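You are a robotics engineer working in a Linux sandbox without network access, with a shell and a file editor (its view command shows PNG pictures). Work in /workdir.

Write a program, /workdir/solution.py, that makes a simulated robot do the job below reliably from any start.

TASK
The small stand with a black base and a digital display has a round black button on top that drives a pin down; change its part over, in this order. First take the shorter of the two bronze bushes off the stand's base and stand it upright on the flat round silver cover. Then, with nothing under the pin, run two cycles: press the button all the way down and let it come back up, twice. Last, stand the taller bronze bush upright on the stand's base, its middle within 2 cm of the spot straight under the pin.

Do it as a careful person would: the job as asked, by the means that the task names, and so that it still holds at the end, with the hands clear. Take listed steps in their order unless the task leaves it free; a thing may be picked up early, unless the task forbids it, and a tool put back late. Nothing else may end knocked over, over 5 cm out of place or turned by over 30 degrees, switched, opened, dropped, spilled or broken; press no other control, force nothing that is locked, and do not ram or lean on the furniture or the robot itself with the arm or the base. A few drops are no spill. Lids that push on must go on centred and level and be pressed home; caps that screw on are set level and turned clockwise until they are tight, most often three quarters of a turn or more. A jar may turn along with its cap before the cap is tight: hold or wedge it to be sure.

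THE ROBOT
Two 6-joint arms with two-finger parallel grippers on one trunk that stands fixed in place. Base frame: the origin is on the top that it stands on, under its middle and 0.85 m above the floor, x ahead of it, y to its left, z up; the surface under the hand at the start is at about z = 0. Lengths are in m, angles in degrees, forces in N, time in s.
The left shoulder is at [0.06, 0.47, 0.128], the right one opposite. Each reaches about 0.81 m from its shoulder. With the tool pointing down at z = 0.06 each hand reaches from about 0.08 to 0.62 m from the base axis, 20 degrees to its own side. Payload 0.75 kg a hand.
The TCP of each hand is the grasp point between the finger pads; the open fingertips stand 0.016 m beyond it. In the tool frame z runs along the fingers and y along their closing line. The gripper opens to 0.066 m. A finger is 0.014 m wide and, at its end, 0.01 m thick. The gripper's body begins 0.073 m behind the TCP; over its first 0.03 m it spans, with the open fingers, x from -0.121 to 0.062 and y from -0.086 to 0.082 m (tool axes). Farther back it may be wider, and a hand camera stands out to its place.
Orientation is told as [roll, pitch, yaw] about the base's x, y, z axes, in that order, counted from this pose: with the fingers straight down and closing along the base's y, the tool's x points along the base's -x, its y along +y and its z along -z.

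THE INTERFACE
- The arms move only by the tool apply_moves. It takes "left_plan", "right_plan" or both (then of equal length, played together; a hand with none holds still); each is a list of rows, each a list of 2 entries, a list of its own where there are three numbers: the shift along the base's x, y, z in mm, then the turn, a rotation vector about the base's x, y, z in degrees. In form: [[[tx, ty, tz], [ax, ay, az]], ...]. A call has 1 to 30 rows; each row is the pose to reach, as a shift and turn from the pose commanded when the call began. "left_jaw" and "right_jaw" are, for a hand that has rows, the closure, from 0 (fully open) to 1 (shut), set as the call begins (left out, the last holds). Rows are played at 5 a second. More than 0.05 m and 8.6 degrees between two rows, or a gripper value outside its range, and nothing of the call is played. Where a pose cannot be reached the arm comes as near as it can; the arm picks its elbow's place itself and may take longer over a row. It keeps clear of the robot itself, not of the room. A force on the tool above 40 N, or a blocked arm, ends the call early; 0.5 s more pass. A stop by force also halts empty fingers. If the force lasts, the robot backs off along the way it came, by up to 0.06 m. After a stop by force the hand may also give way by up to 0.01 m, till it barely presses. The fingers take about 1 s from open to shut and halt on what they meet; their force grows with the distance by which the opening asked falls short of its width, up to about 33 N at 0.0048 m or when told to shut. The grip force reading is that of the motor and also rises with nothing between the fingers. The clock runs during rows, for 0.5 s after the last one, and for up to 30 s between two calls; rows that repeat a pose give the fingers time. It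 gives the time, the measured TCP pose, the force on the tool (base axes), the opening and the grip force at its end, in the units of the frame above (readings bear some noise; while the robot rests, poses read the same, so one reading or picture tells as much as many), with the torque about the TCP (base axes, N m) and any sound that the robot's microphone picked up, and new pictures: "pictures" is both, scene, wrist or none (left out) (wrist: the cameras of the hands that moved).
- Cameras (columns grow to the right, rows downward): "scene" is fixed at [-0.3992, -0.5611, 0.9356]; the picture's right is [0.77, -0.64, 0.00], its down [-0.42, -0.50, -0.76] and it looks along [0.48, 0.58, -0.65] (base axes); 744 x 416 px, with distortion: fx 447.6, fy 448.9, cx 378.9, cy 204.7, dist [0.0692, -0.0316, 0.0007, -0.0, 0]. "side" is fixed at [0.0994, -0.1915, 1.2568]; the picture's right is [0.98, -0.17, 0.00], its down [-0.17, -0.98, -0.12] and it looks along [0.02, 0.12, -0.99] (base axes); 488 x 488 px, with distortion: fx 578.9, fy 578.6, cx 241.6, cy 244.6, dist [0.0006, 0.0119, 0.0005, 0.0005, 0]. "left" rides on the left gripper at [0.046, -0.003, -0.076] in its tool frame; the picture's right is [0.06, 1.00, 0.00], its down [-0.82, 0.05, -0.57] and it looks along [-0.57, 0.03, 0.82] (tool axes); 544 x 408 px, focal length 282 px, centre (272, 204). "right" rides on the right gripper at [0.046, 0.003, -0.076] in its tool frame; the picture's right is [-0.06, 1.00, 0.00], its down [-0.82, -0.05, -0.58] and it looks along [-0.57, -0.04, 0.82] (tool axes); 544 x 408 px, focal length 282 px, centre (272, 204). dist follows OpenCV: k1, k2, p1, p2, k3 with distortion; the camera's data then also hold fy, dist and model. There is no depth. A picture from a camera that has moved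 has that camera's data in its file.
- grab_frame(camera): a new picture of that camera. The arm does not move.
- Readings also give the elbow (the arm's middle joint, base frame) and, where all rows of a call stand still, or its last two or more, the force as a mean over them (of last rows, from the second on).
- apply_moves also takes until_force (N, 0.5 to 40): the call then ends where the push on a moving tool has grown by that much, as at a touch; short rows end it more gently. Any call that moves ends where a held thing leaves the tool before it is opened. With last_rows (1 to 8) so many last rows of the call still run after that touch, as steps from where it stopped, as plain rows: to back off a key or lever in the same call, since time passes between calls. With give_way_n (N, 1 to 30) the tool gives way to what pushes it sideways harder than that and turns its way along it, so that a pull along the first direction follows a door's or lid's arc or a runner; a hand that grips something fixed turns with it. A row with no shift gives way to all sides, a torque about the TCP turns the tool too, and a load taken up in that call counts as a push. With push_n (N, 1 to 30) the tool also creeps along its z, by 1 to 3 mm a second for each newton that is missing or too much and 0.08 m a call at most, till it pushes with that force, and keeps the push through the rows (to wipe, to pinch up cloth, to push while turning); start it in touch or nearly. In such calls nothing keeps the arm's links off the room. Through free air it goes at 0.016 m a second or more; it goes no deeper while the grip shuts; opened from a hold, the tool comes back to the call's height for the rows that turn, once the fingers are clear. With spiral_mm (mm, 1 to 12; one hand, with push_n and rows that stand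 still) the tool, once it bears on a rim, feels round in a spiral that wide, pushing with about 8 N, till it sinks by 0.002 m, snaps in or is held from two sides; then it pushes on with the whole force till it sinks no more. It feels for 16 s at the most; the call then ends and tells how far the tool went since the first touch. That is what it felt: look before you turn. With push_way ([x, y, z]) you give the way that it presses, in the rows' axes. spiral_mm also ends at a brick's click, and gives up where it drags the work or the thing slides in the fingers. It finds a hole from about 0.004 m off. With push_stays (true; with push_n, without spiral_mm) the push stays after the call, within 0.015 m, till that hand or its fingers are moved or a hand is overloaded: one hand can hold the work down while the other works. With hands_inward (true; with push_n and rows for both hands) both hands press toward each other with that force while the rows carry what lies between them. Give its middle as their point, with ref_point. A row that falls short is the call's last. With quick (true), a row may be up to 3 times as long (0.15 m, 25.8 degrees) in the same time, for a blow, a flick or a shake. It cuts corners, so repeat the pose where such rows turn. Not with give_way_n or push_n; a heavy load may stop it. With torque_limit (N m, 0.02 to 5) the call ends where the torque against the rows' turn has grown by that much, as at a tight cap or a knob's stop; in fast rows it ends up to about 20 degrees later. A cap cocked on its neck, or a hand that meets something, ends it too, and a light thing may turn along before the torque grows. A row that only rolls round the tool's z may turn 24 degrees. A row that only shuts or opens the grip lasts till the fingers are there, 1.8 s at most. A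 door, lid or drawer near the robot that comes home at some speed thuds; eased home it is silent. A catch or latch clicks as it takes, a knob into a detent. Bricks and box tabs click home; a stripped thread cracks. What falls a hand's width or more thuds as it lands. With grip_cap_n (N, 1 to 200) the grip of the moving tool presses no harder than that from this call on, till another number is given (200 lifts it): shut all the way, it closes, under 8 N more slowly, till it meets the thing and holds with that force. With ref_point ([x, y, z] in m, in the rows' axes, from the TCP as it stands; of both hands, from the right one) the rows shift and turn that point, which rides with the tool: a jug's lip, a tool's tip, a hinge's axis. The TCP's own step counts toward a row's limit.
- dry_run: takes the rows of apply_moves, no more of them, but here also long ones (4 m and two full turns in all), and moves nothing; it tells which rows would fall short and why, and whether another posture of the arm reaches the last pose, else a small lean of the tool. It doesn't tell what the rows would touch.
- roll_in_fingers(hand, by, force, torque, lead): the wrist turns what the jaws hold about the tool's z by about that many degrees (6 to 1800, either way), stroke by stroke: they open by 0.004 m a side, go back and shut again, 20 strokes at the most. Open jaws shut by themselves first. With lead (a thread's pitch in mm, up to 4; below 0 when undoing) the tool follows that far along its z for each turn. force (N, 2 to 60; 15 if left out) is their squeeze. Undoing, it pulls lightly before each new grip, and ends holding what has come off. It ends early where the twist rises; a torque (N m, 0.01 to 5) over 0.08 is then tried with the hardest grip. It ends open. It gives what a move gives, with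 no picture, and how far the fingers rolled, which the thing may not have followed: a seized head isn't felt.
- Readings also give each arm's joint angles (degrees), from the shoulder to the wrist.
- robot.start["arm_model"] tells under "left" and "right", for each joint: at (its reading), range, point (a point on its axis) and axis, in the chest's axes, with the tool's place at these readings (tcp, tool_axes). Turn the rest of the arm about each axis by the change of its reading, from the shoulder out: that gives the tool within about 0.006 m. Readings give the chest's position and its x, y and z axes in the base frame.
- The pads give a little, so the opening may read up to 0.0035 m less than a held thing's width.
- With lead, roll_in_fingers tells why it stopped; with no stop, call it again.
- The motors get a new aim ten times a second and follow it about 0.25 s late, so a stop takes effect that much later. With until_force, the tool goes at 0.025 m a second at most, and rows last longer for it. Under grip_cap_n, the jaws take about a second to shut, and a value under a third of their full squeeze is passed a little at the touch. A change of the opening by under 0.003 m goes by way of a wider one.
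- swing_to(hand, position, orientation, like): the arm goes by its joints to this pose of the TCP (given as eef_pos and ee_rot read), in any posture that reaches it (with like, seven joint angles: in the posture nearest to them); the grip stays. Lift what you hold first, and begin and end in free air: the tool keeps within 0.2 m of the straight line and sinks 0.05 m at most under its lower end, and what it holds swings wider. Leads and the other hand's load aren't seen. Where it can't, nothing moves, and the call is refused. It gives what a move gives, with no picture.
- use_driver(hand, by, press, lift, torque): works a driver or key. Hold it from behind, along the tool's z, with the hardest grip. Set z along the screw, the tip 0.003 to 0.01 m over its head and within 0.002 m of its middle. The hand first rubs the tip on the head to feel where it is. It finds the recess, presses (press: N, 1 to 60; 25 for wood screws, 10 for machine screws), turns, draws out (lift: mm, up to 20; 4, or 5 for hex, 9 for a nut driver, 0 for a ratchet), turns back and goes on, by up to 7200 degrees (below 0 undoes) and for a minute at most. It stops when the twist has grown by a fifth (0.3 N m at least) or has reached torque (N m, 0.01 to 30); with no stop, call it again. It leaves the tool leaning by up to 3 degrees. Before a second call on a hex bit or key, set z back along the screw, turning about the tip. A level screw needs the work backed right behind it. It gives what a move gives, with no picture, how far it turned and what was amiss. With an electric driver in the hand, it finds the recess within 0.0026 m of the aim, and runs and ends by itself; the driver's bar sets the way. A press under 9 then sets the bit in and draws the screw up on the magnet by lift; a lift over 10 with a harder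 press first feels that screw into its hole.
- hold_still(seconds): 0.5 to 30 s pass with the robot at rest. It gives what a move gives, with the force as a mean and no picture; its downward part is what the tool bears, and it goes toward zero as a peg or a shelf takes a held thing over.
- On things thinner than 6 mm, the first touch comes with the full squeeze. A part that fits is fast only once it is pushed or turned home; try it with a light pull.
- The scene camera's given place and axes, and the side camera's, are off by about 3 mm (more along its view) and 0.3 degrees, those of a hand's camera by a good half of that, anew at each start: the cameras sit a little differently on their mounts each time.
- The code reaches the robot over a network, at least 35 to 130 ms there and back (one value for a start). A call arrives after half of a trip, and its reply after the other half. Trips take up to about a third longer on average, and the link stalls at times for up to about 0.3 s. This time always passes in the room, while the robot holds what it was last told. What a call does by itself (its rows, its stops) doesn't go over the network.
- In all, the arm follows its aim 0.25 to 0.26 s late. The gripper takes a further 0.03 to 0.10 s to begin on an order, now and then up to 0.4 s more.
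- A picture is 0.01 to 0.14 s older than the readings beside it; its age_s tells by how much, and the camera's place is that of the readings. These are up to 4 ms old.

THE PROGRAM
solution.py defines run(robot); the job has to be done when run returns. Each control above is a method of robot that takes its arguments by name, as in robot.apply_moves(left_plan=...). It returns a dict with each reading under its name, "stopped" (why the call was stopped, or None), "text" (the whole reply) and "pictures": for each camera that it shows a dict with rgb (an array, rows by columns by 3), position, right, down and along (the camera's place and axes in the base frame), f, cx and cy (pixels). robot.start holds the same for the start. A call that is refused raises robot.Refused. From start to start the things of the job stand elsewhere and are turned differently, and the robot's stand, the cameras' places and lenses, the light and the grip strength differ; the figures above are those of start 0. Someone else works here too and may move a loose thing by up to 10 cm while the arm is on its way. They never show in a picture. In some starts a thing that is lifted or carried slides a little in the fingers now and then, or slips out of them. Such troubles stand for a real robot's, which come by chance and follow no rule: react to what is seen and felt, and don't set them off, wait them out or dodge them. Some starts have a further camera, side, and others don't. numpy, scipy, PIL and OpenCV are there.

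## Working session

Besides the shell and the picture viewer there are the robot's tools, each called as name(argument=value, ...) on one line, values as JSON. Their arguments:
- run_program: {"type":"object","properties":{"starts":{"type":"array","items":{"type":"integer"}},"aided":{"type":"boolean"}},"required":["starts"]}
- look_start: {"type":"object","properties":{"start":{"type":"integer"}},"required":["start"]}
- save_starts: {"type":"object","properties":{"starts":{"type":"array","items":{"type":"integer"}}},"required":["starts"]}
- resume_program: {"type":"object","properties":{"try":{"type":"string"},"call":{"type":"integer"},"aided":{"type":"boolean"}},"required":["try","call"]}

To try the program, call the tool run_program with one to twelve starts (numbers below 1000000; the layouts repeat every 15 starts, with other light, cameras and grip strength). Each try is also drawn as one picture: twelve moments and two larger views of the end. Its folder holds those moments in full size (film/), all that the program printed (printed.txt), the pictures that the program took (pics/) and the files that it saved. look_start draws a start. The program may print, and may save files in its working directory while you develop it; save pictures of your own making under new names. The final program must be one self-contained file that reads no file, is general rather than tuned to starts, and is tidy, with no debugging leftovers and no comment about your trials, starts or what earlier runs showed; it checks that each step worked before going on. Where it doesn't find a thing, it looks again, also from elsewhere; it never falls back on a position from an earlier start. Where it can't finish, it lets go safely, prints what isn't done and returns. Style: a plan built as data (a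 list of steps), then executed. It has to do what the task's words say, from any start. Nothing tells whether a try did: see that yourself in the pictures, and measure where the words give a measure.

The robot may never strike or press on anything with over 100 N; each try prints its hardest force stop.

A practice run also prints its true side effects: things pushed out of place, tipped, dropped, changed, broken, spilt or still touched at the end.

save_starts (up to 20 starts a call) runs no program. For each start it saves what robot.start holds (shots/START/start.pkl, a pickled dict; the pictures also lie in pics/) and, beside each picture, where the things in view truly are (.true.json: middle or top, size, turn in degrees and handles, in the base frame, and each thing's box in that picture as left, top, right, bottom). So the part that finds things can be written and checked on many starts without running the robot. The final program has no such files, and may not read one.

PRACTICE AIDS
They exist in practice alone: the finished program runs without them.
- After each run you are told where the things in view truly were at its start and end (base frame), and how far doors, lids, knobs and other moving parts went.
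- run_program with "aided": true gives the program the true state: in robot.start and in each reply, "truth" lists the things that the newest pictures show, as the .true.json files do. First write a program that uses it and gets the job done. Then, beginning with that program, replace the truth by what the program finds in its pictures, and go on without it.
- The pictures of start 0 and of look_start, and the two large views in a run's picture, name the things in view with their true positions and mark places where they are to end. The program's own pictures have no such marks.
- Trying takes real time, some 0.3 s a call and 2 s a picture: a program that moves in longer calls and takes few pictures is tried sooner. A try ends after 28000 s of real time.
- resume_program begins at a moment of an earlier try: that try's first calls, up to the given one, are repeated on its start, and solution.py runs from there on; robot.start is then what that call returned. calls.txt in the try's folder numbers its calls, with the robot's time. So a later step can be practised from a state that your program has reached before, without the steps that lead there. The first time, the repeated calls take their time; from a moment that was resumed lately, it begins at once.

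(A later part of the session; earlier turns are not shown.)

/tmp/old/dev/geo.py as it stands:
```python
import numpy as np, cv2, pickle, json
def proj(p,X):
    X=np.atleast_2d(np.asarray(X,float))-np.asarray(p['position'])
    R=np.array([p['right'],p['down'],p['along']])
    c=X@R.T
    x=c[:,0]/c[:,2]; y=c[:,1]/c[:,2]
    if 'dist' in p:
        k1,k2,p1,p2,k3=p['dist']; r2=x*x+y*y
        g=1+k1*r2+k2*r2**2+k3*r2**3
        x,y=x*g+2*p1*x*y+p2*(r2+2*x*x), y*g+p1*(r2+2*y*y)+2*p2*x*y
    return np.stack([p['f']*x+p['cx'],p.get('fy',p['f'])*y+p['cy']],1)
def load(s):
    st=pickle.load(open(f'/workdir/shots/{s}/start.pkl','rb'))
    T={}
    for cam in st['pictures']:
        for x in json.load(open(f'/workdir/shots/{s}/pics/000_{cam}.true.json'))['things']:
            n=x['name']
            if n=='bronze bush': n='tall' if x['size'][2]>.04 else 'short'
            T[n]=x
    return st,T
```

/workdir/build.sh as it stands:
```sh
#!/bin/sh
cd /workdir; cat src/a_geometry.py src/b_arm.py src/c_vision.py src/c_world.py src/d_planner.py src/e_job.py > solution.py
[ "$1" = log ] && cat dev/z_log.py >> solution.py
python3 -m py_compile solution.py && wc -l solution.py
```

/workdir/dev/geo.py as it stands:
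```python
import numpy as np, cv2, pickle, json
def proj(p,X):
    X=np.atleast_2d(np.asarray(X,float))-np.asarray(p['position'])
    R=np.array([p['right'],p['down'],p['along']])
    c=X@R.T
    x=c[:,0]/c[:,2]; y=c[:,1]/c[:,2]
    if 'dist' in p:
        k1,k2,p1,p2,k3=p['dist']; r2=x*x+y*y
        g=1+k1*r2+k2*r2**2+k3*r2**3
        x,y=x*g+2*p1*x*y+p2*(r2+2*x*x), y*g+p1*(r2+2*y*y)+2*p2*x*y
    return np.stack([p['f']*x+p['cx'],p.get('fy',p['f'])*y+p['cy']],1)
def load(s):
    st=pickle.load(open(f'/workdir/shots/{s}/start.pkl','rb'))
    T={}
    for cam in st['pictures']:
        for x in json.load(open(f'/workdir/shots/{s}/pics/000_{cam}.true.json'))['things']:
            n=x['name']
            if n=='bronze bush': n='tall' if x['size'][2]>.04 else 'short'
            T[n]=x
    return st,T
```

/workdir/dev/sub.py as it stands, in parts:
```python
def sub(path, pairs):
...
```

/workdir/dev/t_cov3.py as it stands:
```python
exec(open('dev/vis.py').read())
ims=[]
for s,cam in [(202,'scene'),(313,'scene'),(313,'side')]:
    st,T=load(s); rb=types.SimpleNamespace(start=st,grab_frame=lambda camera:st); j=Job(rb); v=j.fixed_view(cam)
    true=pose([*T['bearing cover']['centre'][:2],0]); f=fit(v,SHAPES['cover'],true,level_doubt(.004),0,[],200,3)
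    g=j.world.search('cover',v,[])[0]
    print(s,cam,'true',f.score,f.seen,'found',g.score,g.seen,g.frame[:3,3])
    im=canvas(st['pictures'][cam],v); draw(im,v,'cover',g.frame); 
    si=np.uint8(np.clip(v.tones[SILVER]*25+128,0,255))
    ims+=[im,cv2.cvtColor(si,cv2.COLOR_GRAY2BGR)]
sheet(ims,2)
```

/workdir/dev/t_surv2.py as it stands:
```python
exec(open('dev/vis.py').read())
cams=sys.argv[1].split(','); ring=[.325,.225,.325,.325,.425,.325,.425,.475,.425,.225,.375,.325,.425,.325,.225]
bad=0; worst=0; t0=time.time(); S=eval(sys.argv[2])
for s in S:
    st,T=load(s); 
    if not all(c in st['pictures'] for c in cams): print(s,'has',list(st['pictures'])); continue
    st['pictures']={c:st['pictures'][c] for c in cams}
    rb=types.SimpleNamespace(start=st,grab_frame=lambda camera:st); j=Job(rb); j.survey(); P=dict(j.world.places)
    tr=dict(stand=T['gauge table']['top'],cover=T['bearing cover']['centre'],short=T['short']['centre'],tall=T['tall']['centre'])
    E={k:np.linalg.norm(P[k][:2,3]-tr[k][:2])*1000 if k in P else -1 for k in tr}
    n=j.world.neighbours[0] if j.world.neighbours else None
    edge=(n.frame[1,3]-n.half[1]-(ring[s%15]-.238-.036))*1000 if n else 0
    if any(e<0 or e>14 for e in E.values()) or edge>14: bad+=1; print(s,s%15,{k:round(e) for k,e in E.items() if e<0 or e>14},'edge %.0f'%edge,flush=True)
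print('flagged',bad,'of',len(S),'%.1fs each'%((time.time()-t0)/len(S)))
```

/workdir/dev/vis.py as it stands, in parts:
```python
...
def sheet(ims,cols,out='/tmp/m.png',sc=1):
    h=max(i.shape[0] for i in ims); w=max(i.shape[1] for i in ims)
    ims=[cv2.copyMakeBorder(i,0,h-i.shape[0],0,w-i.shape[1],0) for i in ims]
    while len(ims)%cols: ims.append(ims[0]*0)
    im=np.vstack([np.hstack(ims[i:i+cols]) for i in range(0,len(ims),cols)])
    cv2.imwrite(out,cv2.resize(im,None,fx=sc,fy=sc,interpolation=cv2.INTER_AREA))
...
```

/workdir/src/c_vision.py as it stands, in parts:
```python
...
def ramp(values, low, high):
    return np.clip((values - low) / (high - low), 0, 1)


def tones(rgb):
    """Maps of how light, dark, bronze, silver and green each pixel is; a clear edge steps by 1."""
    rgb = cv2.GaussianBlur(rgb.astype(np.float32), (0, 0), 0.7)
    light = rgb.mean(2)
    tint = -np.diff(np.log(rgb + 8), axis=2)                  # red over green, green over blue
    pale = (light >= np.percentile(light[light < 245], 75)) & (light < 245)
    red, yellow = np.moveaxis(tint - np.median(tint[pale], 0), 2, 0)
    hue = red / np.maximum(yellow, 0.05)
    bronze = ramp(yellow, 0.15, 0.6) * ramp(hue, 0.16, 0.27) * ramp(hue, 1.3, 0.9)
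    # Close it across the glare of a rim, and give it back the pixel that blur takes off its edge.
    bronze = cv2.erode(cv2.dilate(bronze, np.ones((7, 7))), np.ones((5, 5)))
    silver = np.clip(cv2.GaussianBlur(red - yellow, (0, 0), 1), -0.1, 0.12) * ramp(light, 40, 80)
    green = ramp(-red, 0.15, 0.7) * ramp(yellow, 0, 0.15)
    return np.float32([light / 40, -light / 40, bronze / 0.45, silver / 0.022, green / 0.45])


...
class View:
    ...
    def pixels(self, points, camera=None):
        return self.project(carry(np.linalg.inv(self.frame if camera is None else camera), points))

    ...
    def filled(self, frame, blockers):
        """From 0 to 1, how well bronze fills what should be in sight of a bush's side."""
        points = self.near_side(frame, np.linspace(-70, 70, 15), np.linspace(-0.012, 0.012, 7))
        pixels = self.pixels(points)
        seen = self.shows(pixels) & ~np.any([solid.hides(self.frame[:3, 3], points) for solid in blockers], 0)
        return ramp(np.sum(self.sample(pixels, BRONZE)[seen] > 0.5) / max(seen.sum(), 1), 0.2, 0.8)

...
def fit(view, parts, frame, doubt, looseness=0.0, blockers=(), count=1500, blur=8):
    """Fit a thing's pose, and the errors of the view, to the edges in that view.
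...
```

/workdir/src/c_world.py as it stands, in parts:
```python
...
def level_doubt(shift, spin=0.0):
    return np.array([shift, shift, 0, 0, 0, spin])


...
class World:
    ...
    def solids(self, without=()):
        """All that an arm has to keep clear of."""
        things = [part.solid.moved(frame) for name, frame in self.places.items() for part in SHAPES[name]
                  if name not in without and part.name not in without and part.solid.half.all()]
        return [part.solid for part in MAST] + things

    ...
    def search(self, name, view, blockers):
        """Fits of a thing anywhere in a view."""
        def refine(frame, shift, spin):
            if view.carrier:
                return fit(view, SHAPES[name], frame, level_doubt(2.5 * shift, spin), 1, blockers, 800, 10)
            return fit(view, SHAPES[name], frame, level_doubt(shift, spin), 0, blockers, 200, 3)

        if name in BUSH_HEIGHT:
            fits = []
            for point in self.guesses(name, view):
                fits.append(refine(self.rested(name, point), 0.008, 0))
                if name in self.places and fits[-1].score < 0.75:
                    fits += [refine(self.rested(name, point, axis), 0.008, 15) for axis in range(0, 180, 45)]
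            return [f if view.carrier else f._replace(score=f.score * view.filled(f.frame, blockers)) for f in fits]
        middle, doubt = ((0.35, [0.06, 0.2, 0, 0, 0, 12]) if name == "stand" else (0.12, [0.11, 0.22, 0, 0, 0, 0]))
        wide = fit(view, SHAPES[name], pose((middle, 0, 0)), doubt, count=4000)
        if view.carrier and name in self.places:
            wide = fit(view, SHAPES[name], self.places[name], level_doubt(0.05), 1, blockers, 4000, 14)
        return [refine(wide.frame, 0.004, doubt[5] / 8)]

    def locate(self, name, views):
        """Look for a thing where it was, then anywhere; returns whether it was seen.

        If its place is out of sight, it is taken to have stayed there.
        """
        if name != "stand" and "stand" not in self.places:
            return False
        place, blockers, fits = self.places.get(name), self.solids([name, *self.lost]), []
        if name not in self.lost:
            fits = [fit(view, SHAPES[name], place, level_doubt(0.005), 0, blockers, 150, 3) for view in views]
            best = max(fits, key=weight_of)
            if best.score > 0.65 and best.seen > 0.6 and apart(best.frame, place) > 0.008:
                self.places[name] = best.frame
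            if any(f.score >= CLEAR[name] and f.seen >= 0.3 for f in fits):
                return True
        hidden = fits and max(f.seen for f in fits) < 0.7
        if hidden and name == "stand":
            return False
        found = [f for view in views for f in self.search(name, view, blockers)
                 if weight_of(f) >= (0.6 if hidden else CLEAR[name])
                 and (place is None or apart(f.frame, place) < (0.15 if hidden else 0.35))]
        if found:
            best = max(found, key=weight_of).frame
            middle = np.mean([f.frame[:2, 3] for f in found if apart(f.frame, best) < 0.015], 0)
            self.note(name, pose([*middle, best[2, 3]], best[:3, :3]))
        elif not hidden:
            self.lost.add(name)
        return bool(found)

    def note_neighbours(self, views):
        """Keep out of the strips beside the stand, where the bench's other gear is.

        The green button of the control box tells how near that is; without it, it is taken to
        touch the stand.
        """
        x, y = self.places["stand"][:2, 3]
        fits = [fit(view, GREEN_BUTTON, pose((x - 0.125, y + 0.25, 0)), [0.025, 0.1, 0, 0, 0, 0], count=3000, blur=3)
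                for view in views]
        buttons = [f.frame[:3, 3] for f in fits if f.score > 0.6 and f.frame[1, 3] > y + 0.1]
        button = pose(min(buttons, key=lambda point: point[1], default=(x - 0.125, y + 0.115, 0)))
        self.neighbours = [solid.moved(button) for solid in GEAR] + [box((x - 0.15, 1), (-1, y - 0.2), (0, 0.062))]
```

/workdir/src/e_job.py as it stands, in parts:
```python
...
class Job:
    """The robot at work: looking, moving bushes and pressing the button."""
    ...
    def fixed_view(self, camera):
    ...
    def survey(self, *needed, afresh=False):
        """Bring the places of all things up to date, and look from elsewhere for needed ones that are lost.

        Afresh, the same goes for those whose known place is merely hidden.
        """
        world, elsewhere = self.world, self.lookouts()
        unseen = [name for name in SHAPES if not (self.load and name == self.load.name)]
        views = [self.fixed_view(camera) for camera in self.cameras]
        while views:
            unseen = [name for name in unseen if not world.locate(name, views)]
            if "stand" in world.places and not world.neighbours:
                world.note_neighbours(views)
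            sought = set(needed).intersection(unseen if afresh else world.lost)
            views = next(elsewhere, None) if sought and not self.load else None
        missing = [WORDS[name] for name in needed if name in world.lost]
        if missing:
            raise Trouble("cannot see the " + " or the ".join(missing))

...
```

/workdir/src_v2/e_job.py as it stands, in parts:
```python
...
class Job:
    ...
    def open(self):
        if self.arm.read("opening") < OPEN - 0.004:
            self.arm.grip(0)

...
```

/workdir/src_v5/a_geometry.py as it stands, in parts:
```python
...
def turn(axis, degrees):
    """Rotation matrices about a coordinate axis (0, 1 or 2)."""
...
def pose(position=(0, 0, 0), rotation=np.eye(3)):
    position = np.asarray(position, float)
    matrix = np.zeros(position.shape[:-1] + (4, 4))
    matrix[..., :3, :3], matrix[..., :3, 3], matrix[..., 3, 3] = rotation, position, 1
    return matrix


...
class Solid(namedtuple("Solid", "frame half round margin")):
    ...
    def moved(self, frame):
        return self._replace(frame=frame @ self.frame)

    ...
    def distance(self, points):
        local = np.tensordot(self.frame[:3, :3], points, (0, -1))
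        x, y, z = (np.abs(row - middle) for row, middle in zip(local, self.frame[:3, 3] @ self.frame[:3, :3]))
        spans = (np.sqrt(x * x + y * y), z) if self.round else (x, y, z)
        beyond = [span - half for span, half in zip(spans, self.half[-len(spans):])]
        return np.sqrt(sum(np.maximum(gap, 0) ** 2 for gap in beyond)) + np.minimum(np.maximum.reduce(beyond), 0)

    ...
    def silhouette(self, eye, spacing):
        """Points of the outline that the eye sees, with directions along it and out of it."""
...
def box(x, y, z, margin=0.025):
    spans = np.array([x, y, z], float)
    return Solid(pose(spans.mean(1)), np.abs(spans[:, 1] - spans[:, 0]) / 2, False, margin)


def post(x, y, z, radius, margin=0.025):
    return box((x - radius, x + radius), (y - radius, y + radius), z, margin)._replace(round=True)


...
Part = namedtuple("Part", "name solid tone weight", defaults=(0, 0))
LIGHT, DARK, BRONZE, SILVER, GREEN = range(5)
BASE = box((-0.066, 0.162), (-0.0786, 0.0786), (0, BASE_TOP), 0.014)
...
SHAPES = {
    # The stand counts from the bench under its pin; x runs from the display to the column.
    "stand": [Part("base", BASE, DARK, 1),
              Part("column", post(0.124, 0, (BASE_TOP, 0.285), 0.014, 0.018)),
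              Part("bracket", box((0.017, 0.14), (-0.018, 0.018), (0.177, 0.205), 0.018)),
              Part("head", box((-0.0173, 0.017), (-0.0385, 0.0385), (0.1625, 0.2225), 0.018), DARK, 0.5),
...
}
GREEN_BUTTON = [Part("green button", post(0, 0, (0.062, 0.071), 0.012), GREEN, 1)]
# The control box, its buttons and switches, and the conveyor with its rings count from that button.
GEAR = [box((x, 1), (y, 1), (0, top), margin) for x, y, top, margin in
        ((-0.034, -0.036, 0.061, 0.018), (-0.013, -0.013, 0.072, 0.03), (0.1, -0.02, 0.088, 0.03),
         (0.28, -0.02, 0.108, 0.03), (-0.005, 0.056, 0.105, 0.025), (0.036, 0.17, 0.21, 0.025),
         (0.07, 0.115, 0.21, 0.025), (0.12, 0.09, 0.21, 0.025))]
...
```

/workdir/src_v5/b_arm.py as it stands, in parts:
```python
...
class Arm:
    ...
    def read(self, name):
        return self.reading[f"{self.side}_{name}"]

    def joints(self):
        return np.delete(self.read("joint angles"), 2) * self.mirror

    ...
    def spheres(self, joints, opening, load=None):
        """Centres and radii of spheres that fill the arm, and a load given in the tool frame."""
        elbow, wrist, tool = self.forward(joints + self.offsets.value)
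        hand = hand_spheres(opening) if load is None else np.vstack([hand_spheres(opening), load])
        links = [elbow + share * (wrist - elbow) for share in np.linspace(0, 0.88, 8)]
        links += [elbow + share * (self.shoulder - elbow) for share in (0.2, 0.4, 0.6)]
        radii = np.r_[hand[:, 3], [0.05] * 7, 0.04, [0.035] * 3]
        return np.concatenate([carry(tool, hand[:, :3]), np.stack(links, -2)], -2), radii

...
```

```bash
cd /workdir; export OMP_NUM_THREADS=1; cat > dev/t_scores.py <<'EOF'
exec(open('dev/vis.py').read())
R={k:[] for k in ('cover','short','tall')}; F={k:[] for k in R}
for s in eval(sys.argv[1]):
    st,T=load(s); rb=types.SimpleNamespace(start=st,grab_frame=lambda camera:st); j=Job(rb); v=j.fixed_view('scene'); W=j.world
    W.locate('stand',[v]); tr=dict(cover=T['bearing cover']['centre'],short=T['short']['centre'],tall=T['tall']['centre'])
    B=W.solids(['cover','short','tall'])
    f=fit(v,SHAPES['cover'],pose([*tr['cover'][:2],0]),level_doubt(.004),0,B,200,3); R['cover'].append((f.score,f.seen,s))
    for n in('short','tall'):
        fs=W.search(n,v,B); good=[f for f in fs if np.linalg.norm(f.frame[:2,3]-tr[n][:2])<.015]
        R[n].append(max([(f.score,f.seen,s) for f in good],default=(0,0,s))); F[n]+=[(f.score,f.seen,s) for f in fs if min(np.linalg.norm(f.frame[:2,3]-tr[m][:2]) for m in('short','tall'))>.03]
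for k in R: print(k,'true',np.array(sorted(R[k])[:8]).round(2).tolist(),'\n   false',np.array(sorted(F[k])[::-1][:5]).round(2).tolist())
EOF
python3 dev/t_scores.py "[202,*range(300,359)]" > /tmp/a.txt & python3 dev/t_scores.py "range(40)" > /tmp/b.txt; wait; cat /tmp/a.txt /tmp/b.txt
```

```text
cover true [[0.62, 1.0, 202.0], [0.7, 1.0, 313.0], [0.85, 1.0, 323.0], [0.86, 1.0, 352.0], [0.87, 1.0, 315.0], [0.88, 1.0, 336.0], [0.89, 1.0, 300.0], [0.89, 1.0, 314.0]] 
   false []
short true [[0.76, 1.0, 323.0], [0.79, 1.0, 344.0], [0.81, 1.0, 308.0], [0.81, 0.97, 354.0], [0.82, 0.94, 319.0], [0.83, 0.84, 339.0], [0.83, 0.91, 316.0], [0.83, 0.91, 357.0]] 
   false [[0.04, 1.0, 324.0], [0.03, 1.0, 309.0], [0.0, 1.0, 341.0], [0.0, 0.7, 341.0]]
tall true [[0.86, 0.59, 315.0], [0.86, 1.0, 306.0], [0.87, 0.55, 318.0], [0.88, 0.6, 348.0], [0.88, 1.0, 303.0], [0.88, 0.71, 328.0], [0.88, 1.0, 351.0], [0.88, 1.0, 319.0]] 
   false [[0.34, 0.82, 319.0], [0.32, 0.36, 341.0], [0.32, 0.65, 341.0], [0.29, 0.77, 349.0], [0.28, 0.71, 324.0]]
cover true [[0.91, 1.0, 35.0], [0.91, 1.0, 7.0], [0.92, 1.0, 23.0], [0.93, 1.0, 15.0], [0.93, 0.7, 18.0], [0.93, 1.0, 16.0], [0.93, 1.0, 37.0], [0.93, 1.0, 28.0]] 
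   false []
short true [[0.82, 1.0, 15.0], [0.82, 0.91, 19.0], [0.83, 0.84, 1.0], [0.83, 0.91, 9.0], [0.84, 1.0, 6.0], [0.84, 0.91, 22.0], [0.84, 1.0, 27.0], [0.84, 1.0, 7.0]] 
   false [[0.05, 0.71, 39.0], [0.03, 1.0, 26.0], [0.02, 1.0, 9.0]]
tall true [[0.73, 0.46, 15.0], [0.85, 0.49, 12.0], [0.85, 1.0, 6.0], [0.86, 1.0, 26.0], [0.86, 0.53, 3.0], [0.87, 1.0, 14.0], [0.87, 1.0, 32.0], [0.88, 1.0, 11.0]] 
   false [[0.39, 0.42, 39.0], [0.31, 0.65, 9.0], [0.31, 0.82, 19.0], [0.29, 0.65, 26.0], [0.27, 0.82, 19.0]]
```

```bash
cd /workdir; export OMP_NUM_THREADS=1; cp -r src src_v6; python3 - <<'EOF'
import json,glob
seen={}
for f in sorted(glob.glob('shots/*/pics/*.true.json')):
    s=int(f.split('/')[1])
    if s%15!=7: continue
    for t in json.load(open(f))['things']:
        if 'roller' in t['name']: continue
        seen.setdefault(t['name'],{k:t[k] for k in t if k in('centre','top','size')})
for k,v in seen.items(): print(k,v)
EOF
cat > dev/t_red.py <<'EOF'
exec(open('dev/vis.py').read())
ring=[.325,.225,.325,.325,.425,.325,.425,.475,.425,.225,.375,.325,.425,.325,.225]
ims=[]
for s in (0,4,7,202,313,304,305,306):
  for cam in ('scene','side'):
    st,T=load(s); rb=types.SimpleNamespace(start=st,grab_frame=lambda camera:st); j=Job(rb); v=j.fixed_view(cam)
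    y=ring[s%15]-.238; k=4
    im=cv2.resize(st['pictures'][cam]['rgb'][...,::-1],None,fx=k,fy=k,interpolation=cv2.INTER_CUBIC)
    S=post(.208+.3,y,(.09,.106),.02); P=S.silhouette(v.frame[:3,3],.005)[0]
    for p in v.pixels(P): cv2.circle(im,tuple(np.int32((p+.5)*k)),1,(255,0,0),-1)
    c=np.int32(v.pixels(S.frame[None,:3,3])[0]*k); ims.append(im[max(c[1]-80,0):c[1]+80,max(c[0]-80,0):c[0]+80])
sheet(ims,8)
EOF
python3 dev/t_red.py
```

```text
bronze bush {'centre': [0.33, -0.05, 0.061], 'size': [0.04, 0.038, 0.032]}
bearing cover {'centre': [0.093, -0.175, 0.006], 'size': [0.14, 0.14, 0.012]}
gauge plunger {'centre': [0.333, -0.05, 0.203]}
gauge table {'top': [0.333, -0.05, 0.045], 'size': [0.06, 0.06]}
metal ring {'centre': [0.39, 0.475, 0.135], 'size': [0.292, 0.292, 0.15]}
bench scale {'centre': [0.372, -0.445, 0.03], 'size': [0.33, 0.375, 0.06]}
tare button {'centre': [0.207, -0.52, 0.042]}
track direction switch {'centre': [0.335, 0.237, 0.073]}
track stop button {'centre': [0.265, 0.237, 0.067]}
```

View /tmp/m.png

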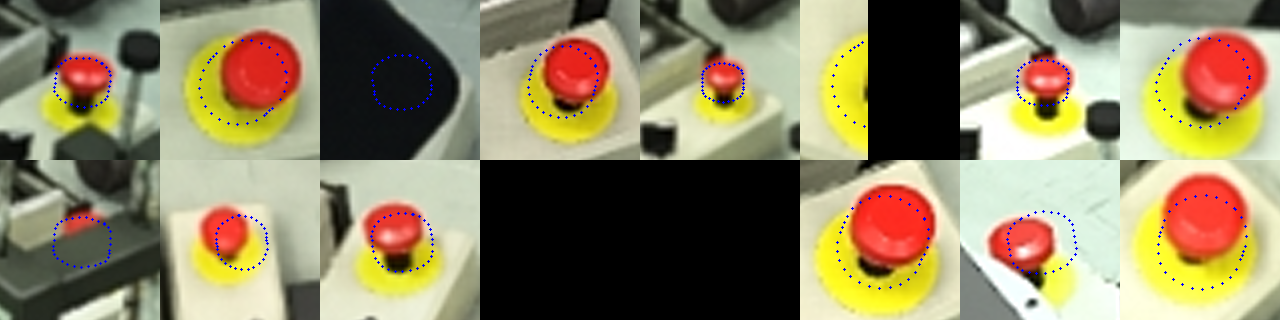

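```bash
cd /workdir; export OMP_NUM_THREADS=1; cat > /tmp/e1.py <<'EOF'
exec(open('dev/sub.py').read())
sub('src/a_geometry.py',[
("LIGHT, DARK, BRONZE, SILVER, GREEN = range(5)","LIGHT, DARK, BRONZE, SILVER, GREEN, RED = range(6)"),
('''GREEN_BUTTON = [Part("green button", post(0, 0, (0.062, 0.071), 0.012), GREEN, 1)]
# The control box, its buttons and switches, and the conveyor with its rings count from that button.
''','''# The control box, its buttons and switches, and the conveyor with its rings count from the green button.
BUTTONS = [Part("green button", post(0, 0, (0.062, 0.071), 0.012), GREEN, 1),
           Part("red mushroom", post(0.305, 0, (0.094, 0.108), 0.019), RED, 1)]
''')])
sub('src/c_vision.py',[
("how light, dark, bronze, silver and green each pixel is; a clear edge steps by 1.","how light, dark, bronze, silver, green and red each pixel is; a clear edge steps by 1."),
('''    return np.float32([light / 40, -light / 40, bronze / 0.45, silver / 0.022, green / 0.45])''',
'''    scarlet = ramp(red, 0.3, 1) * ramp(hue, 1.5, 3)
    return np.float32([light / 40, -light / 40, bronze / 0.45, silver / 0.022, green / 0.45, scarlet / 0.45])''')])
EOF
python3 /tmp/e1.py; cat > dev/t_red.py <<'EOF'
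exec(open('dev/vis.py').read())
ring=[.325,.225,.325,.325,.425,.325,.425,.475,.425,.225,.375,.325,.425,.325,.225]
R={}
for s in eval(sys.argv[1]):
  st,T=load(s); rb=types.SimpleNamespace(start=st,grab_frame=lambda camera:st); j=Job(rb); x,y=T['gauge table']['top'][:2]
  for cam in ('scene','side'):
    v=j.fixed_view(cam)
    for b in BUTTONS:
        f=fit(v,[b],pose((x-.125,y+.25,0)),[.025,.1,0,0,0,0],count=3000,blur=3)
        R.setdefault((cam,b.name),[]).append([s,f.score,f.seen,(f.frame[0,3]-.208)*1000,(f.frame[1,3]-ring[s%15]+.238)*1000])
for k,r in R.items():
    r=np.array(r); ok=(r[:,1]>.6); good=ok&(np.abs(r[:,3:]).max(1)<20)
    print(k,'found',ok.sum(),'of',len(r),'median',np.median(r[good,1:],0),'sd',r[good,3:].std(0),'wrong',r[ok&~good].round(2).tolist(),'missed',r[~ok,0])
EOF
python3 dev/t_red.py "range(300,330)" > /tmp/a.txt & python3 dev/t_red.py "range(330,359)" > /tmp/b.txt; wait; cat /tmp/a.txt /tmp/b.txt
```

```text
('scene', 'green button') found 28 of 30 median [ 0.879  1.    -0.544 -0.567] sd [1.47 1.85] wrong [] missed [323. 325.]
('scene', 'red mushroom') found 25 of 30 median [0.869 1.    0.235 6.522] sd [3.313 2.996] wrong [] missed [303. 305. 306. 313. 318.]
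('side', 'green button') found 30 of 30 median [0.879 1.    1.974 0.687] sd [1.449 2.238] wrong [] missed []
('side', 'red mushroom') found 26 of 30 median [0.866 1.    6.588 8.613] sd [2.114 2.608] wrong [] missed [304. 310. 312. 327.]
('scene', 'green button') found 27 of 29 median [ 0.879  1.     0.059 -1.438] sd [1.92  1.701] wrong [] missed [332. 338.]
('scene', 'red mushroom') found 25 of 29 median [0.857 1.    0.249 5.086] sd [3.953 3.363] wrong [] missed [336. 339. 340. 342.]
('side', 'green button') found 29 of 29 median [0.879 1.    1.555 0.269] sd [1.629 1.297] wrong [] missed []
('side', 'red mushroom') found 28 of 29 median [0.87  1.    5.893 7.911] sd [1.994 1.653] wrong [] missed [334.]
```

```bash
cd /workdir; export OMP_NUM_THREADS=1; cat > /tmp/e2.py <<'EOF'
exec(open('dev/sub.py').read())
sub('src/a_geometry.py',[("post(0.305, 0, (0.094, 0.108), 0.019)","post(0.312, 0.009, (0.089, 0.103), 0.019)")])
sub('src/b_arm.py',[
('''        links += [elbow + share * (self.shoulder - elbow) for share in (0.2, 0.4, 0.6)]
        radii = np.r_[hand[:, 3], [0.05] * 7, 0.04, [0.035] * 3]
''','''        upper = self.lengths[0] * (turn(2, joints[..., 0]) @ turn(1, joints[..., 1]))[..., 2]
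        links += [self.shoulder + share * upper for share in (0.95, 0.75, 0.55, 0.35)]
        radii = np.r_[hand[:, 3], [0.05] * 7, 0.04, 0.045, [0.035] * 3]
''')])
sub('src/c_world.py',[
('''            return [f if view.carrier else f._replace(score=f.score * view.filled(f.frame, blockers)) for f in fits]
        middle, doubt = ((0.35, [0.06, 0.2, 0, 0, 0, 12]) if name == "stand" else (0.12, [0.11, 0.22, 0, 0, 0, 0]))
        wide = fit(view, SHAPES[name], pose((middle, 0, 0)), doubt, count=4000)
        if view.carrier and name in self.places:
            wide = fit(view, SHAPES[name], self.places[name], level_doubt(0.05), 1, blockers, 4000, 14)
        return [refine(wide.frame, 0.004, doubt[5] / 8)]
''','''            return [f for f in fits if view.carrier or f.score * view.filled(f.frame, blockers) > 0.6]
        if view.carrier and name in self.places:
            rough = [fit(view, SHAPES[name], self.places[name], level_doubt(0.05), 1, blockers, 4000, 14)]
        elif name == "stand":
            rough = [fit(view, SHAPES[name], pose((0.35, 0, 0)), [0.06, 0.2, 0, 0, 0, 12], count=4000)]
        else:
            rough = [fit(view, SHAPES[name], pose((0.12, y, 0)), level_doubt(0.07)) for y in np.linspace(-0.3, 0.3, 5)]
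        taken = [*blockers, *self.neighbours] if name == "cover" else []
        return [refine(f.frame, 0.004, 1.5 * (name == "stand")) for f in rough
                if all(solid.distance(f.frame[:3, 3] + [0, 0, 0.002]) > 0 for solid in taken)]
'''),
('''        if name != "stand" and "stand" not in self.places:
            return False
''','''        if name != "stand":
            if "stand" not in self.places:
                return False
            self.neighbours = self.neighbours or self.find_neighbours(views)
'''),
('''    def note_neighbours(self, views):
        """Keep out of the strips beside the stand, where the bench's other gear is.

        The green button of the control box tells how near that is; without it, it is taken to
        touch the stand.
        """
        x, y = self.places["stand"][:2, 3]
        fits = [fit(view, GREEN_BUTTON, pose((x - 0.125, y + 0.25, 0)), [0.025, 0.1, 0, 0, 0, 0], count=3000, blur=3)
                for view in views]
        buttons = [f.frame[:3, 3] for f in fits if f.score > 0.6 and f.frame[1, 3] > y + 0.1]
        button = pose(min(buttons, key=lambda point: point[1], default=(x - 0.125, y + 0.115, 0)))
        self.neighbours = [solid.moved(button) for solid in GEAR] + [box((x - 0.15, 1), (-1, y - 0.2), (0, 0.062))]
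''','''    def find_neighbours(self, views):
        """The strips beside the stand, where the bench's other gear is.

        Either button of the control box tells how near that is; without one, it is taken to
        touch the stand.
        """
        (x, y), found = self.places["stand"][:2, 3], []
        for button in BUTTONS:
            fits = (fit(view, [button], pose((x - 0.125, y + 0.25, 0)), [0.025, 0.1, 0, 0, 0, 0], count=3000, blur=3)
                    for view in views)
            found = found or [f.frame for f in fits if f.score > 0.6 and f.frame[1, 3] > y + 0.1]
        nearest = min(found, key=lambda frame: frame[1, 3], default=pose((x - 0.125, y + 0.115, 0)))
        return [solid.moved(nearest) for solid in GEAR] + [box((x - 0.15, 1), (-1, y - 0.2), (0, 0.062))]
''')])
sub('src/e_job.py',[
('''            if "stand" in world.places and not world.neighbours:
                world.note_neighbours(views)
''','')])
EOF
python3 /tmp/e2.py; sed -i 's/or edge>14:/or abs(edge)>11:/' dev/t_surv2.py; python3 dev/t_cov3.py
python3 dev/t_surv2.py scene "[202,*range(300,359),*range(40)]" > /tmp/a.txt & python3 dev/t_surv2.py scene,side "[202,*range(300,359)]" > /tmp/b.txt; wait; cat /tmp/a.txt; echo; cat /tmp/b.txt; python3 -c "
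import cv2; im=cv2.imread('/tmp/m.png'); cv2.imwrite('/tmp/m.png',cv2.hconcat([im[:416,:744],im[488:904,:744]]))"
```

```text
202 scene true 0.8731782 0.6486486486486487 found 0.87536365 0.6486486486486487 [ 0.09  -0.178  0.   ]
313 scene true 0.8912326 0.6578947368421053 found 0.88993996 0.6578947368421053 [ 0.106 -0.137  0.   ]
313 side true 0.94844526 1.0 found 0.9485287 1.0 [ 0.109 -0.129  0.   ]
flagged 0 of 100 4.6s each

flagged 0 of 60 9.3s each
```

View /tmp/m.png

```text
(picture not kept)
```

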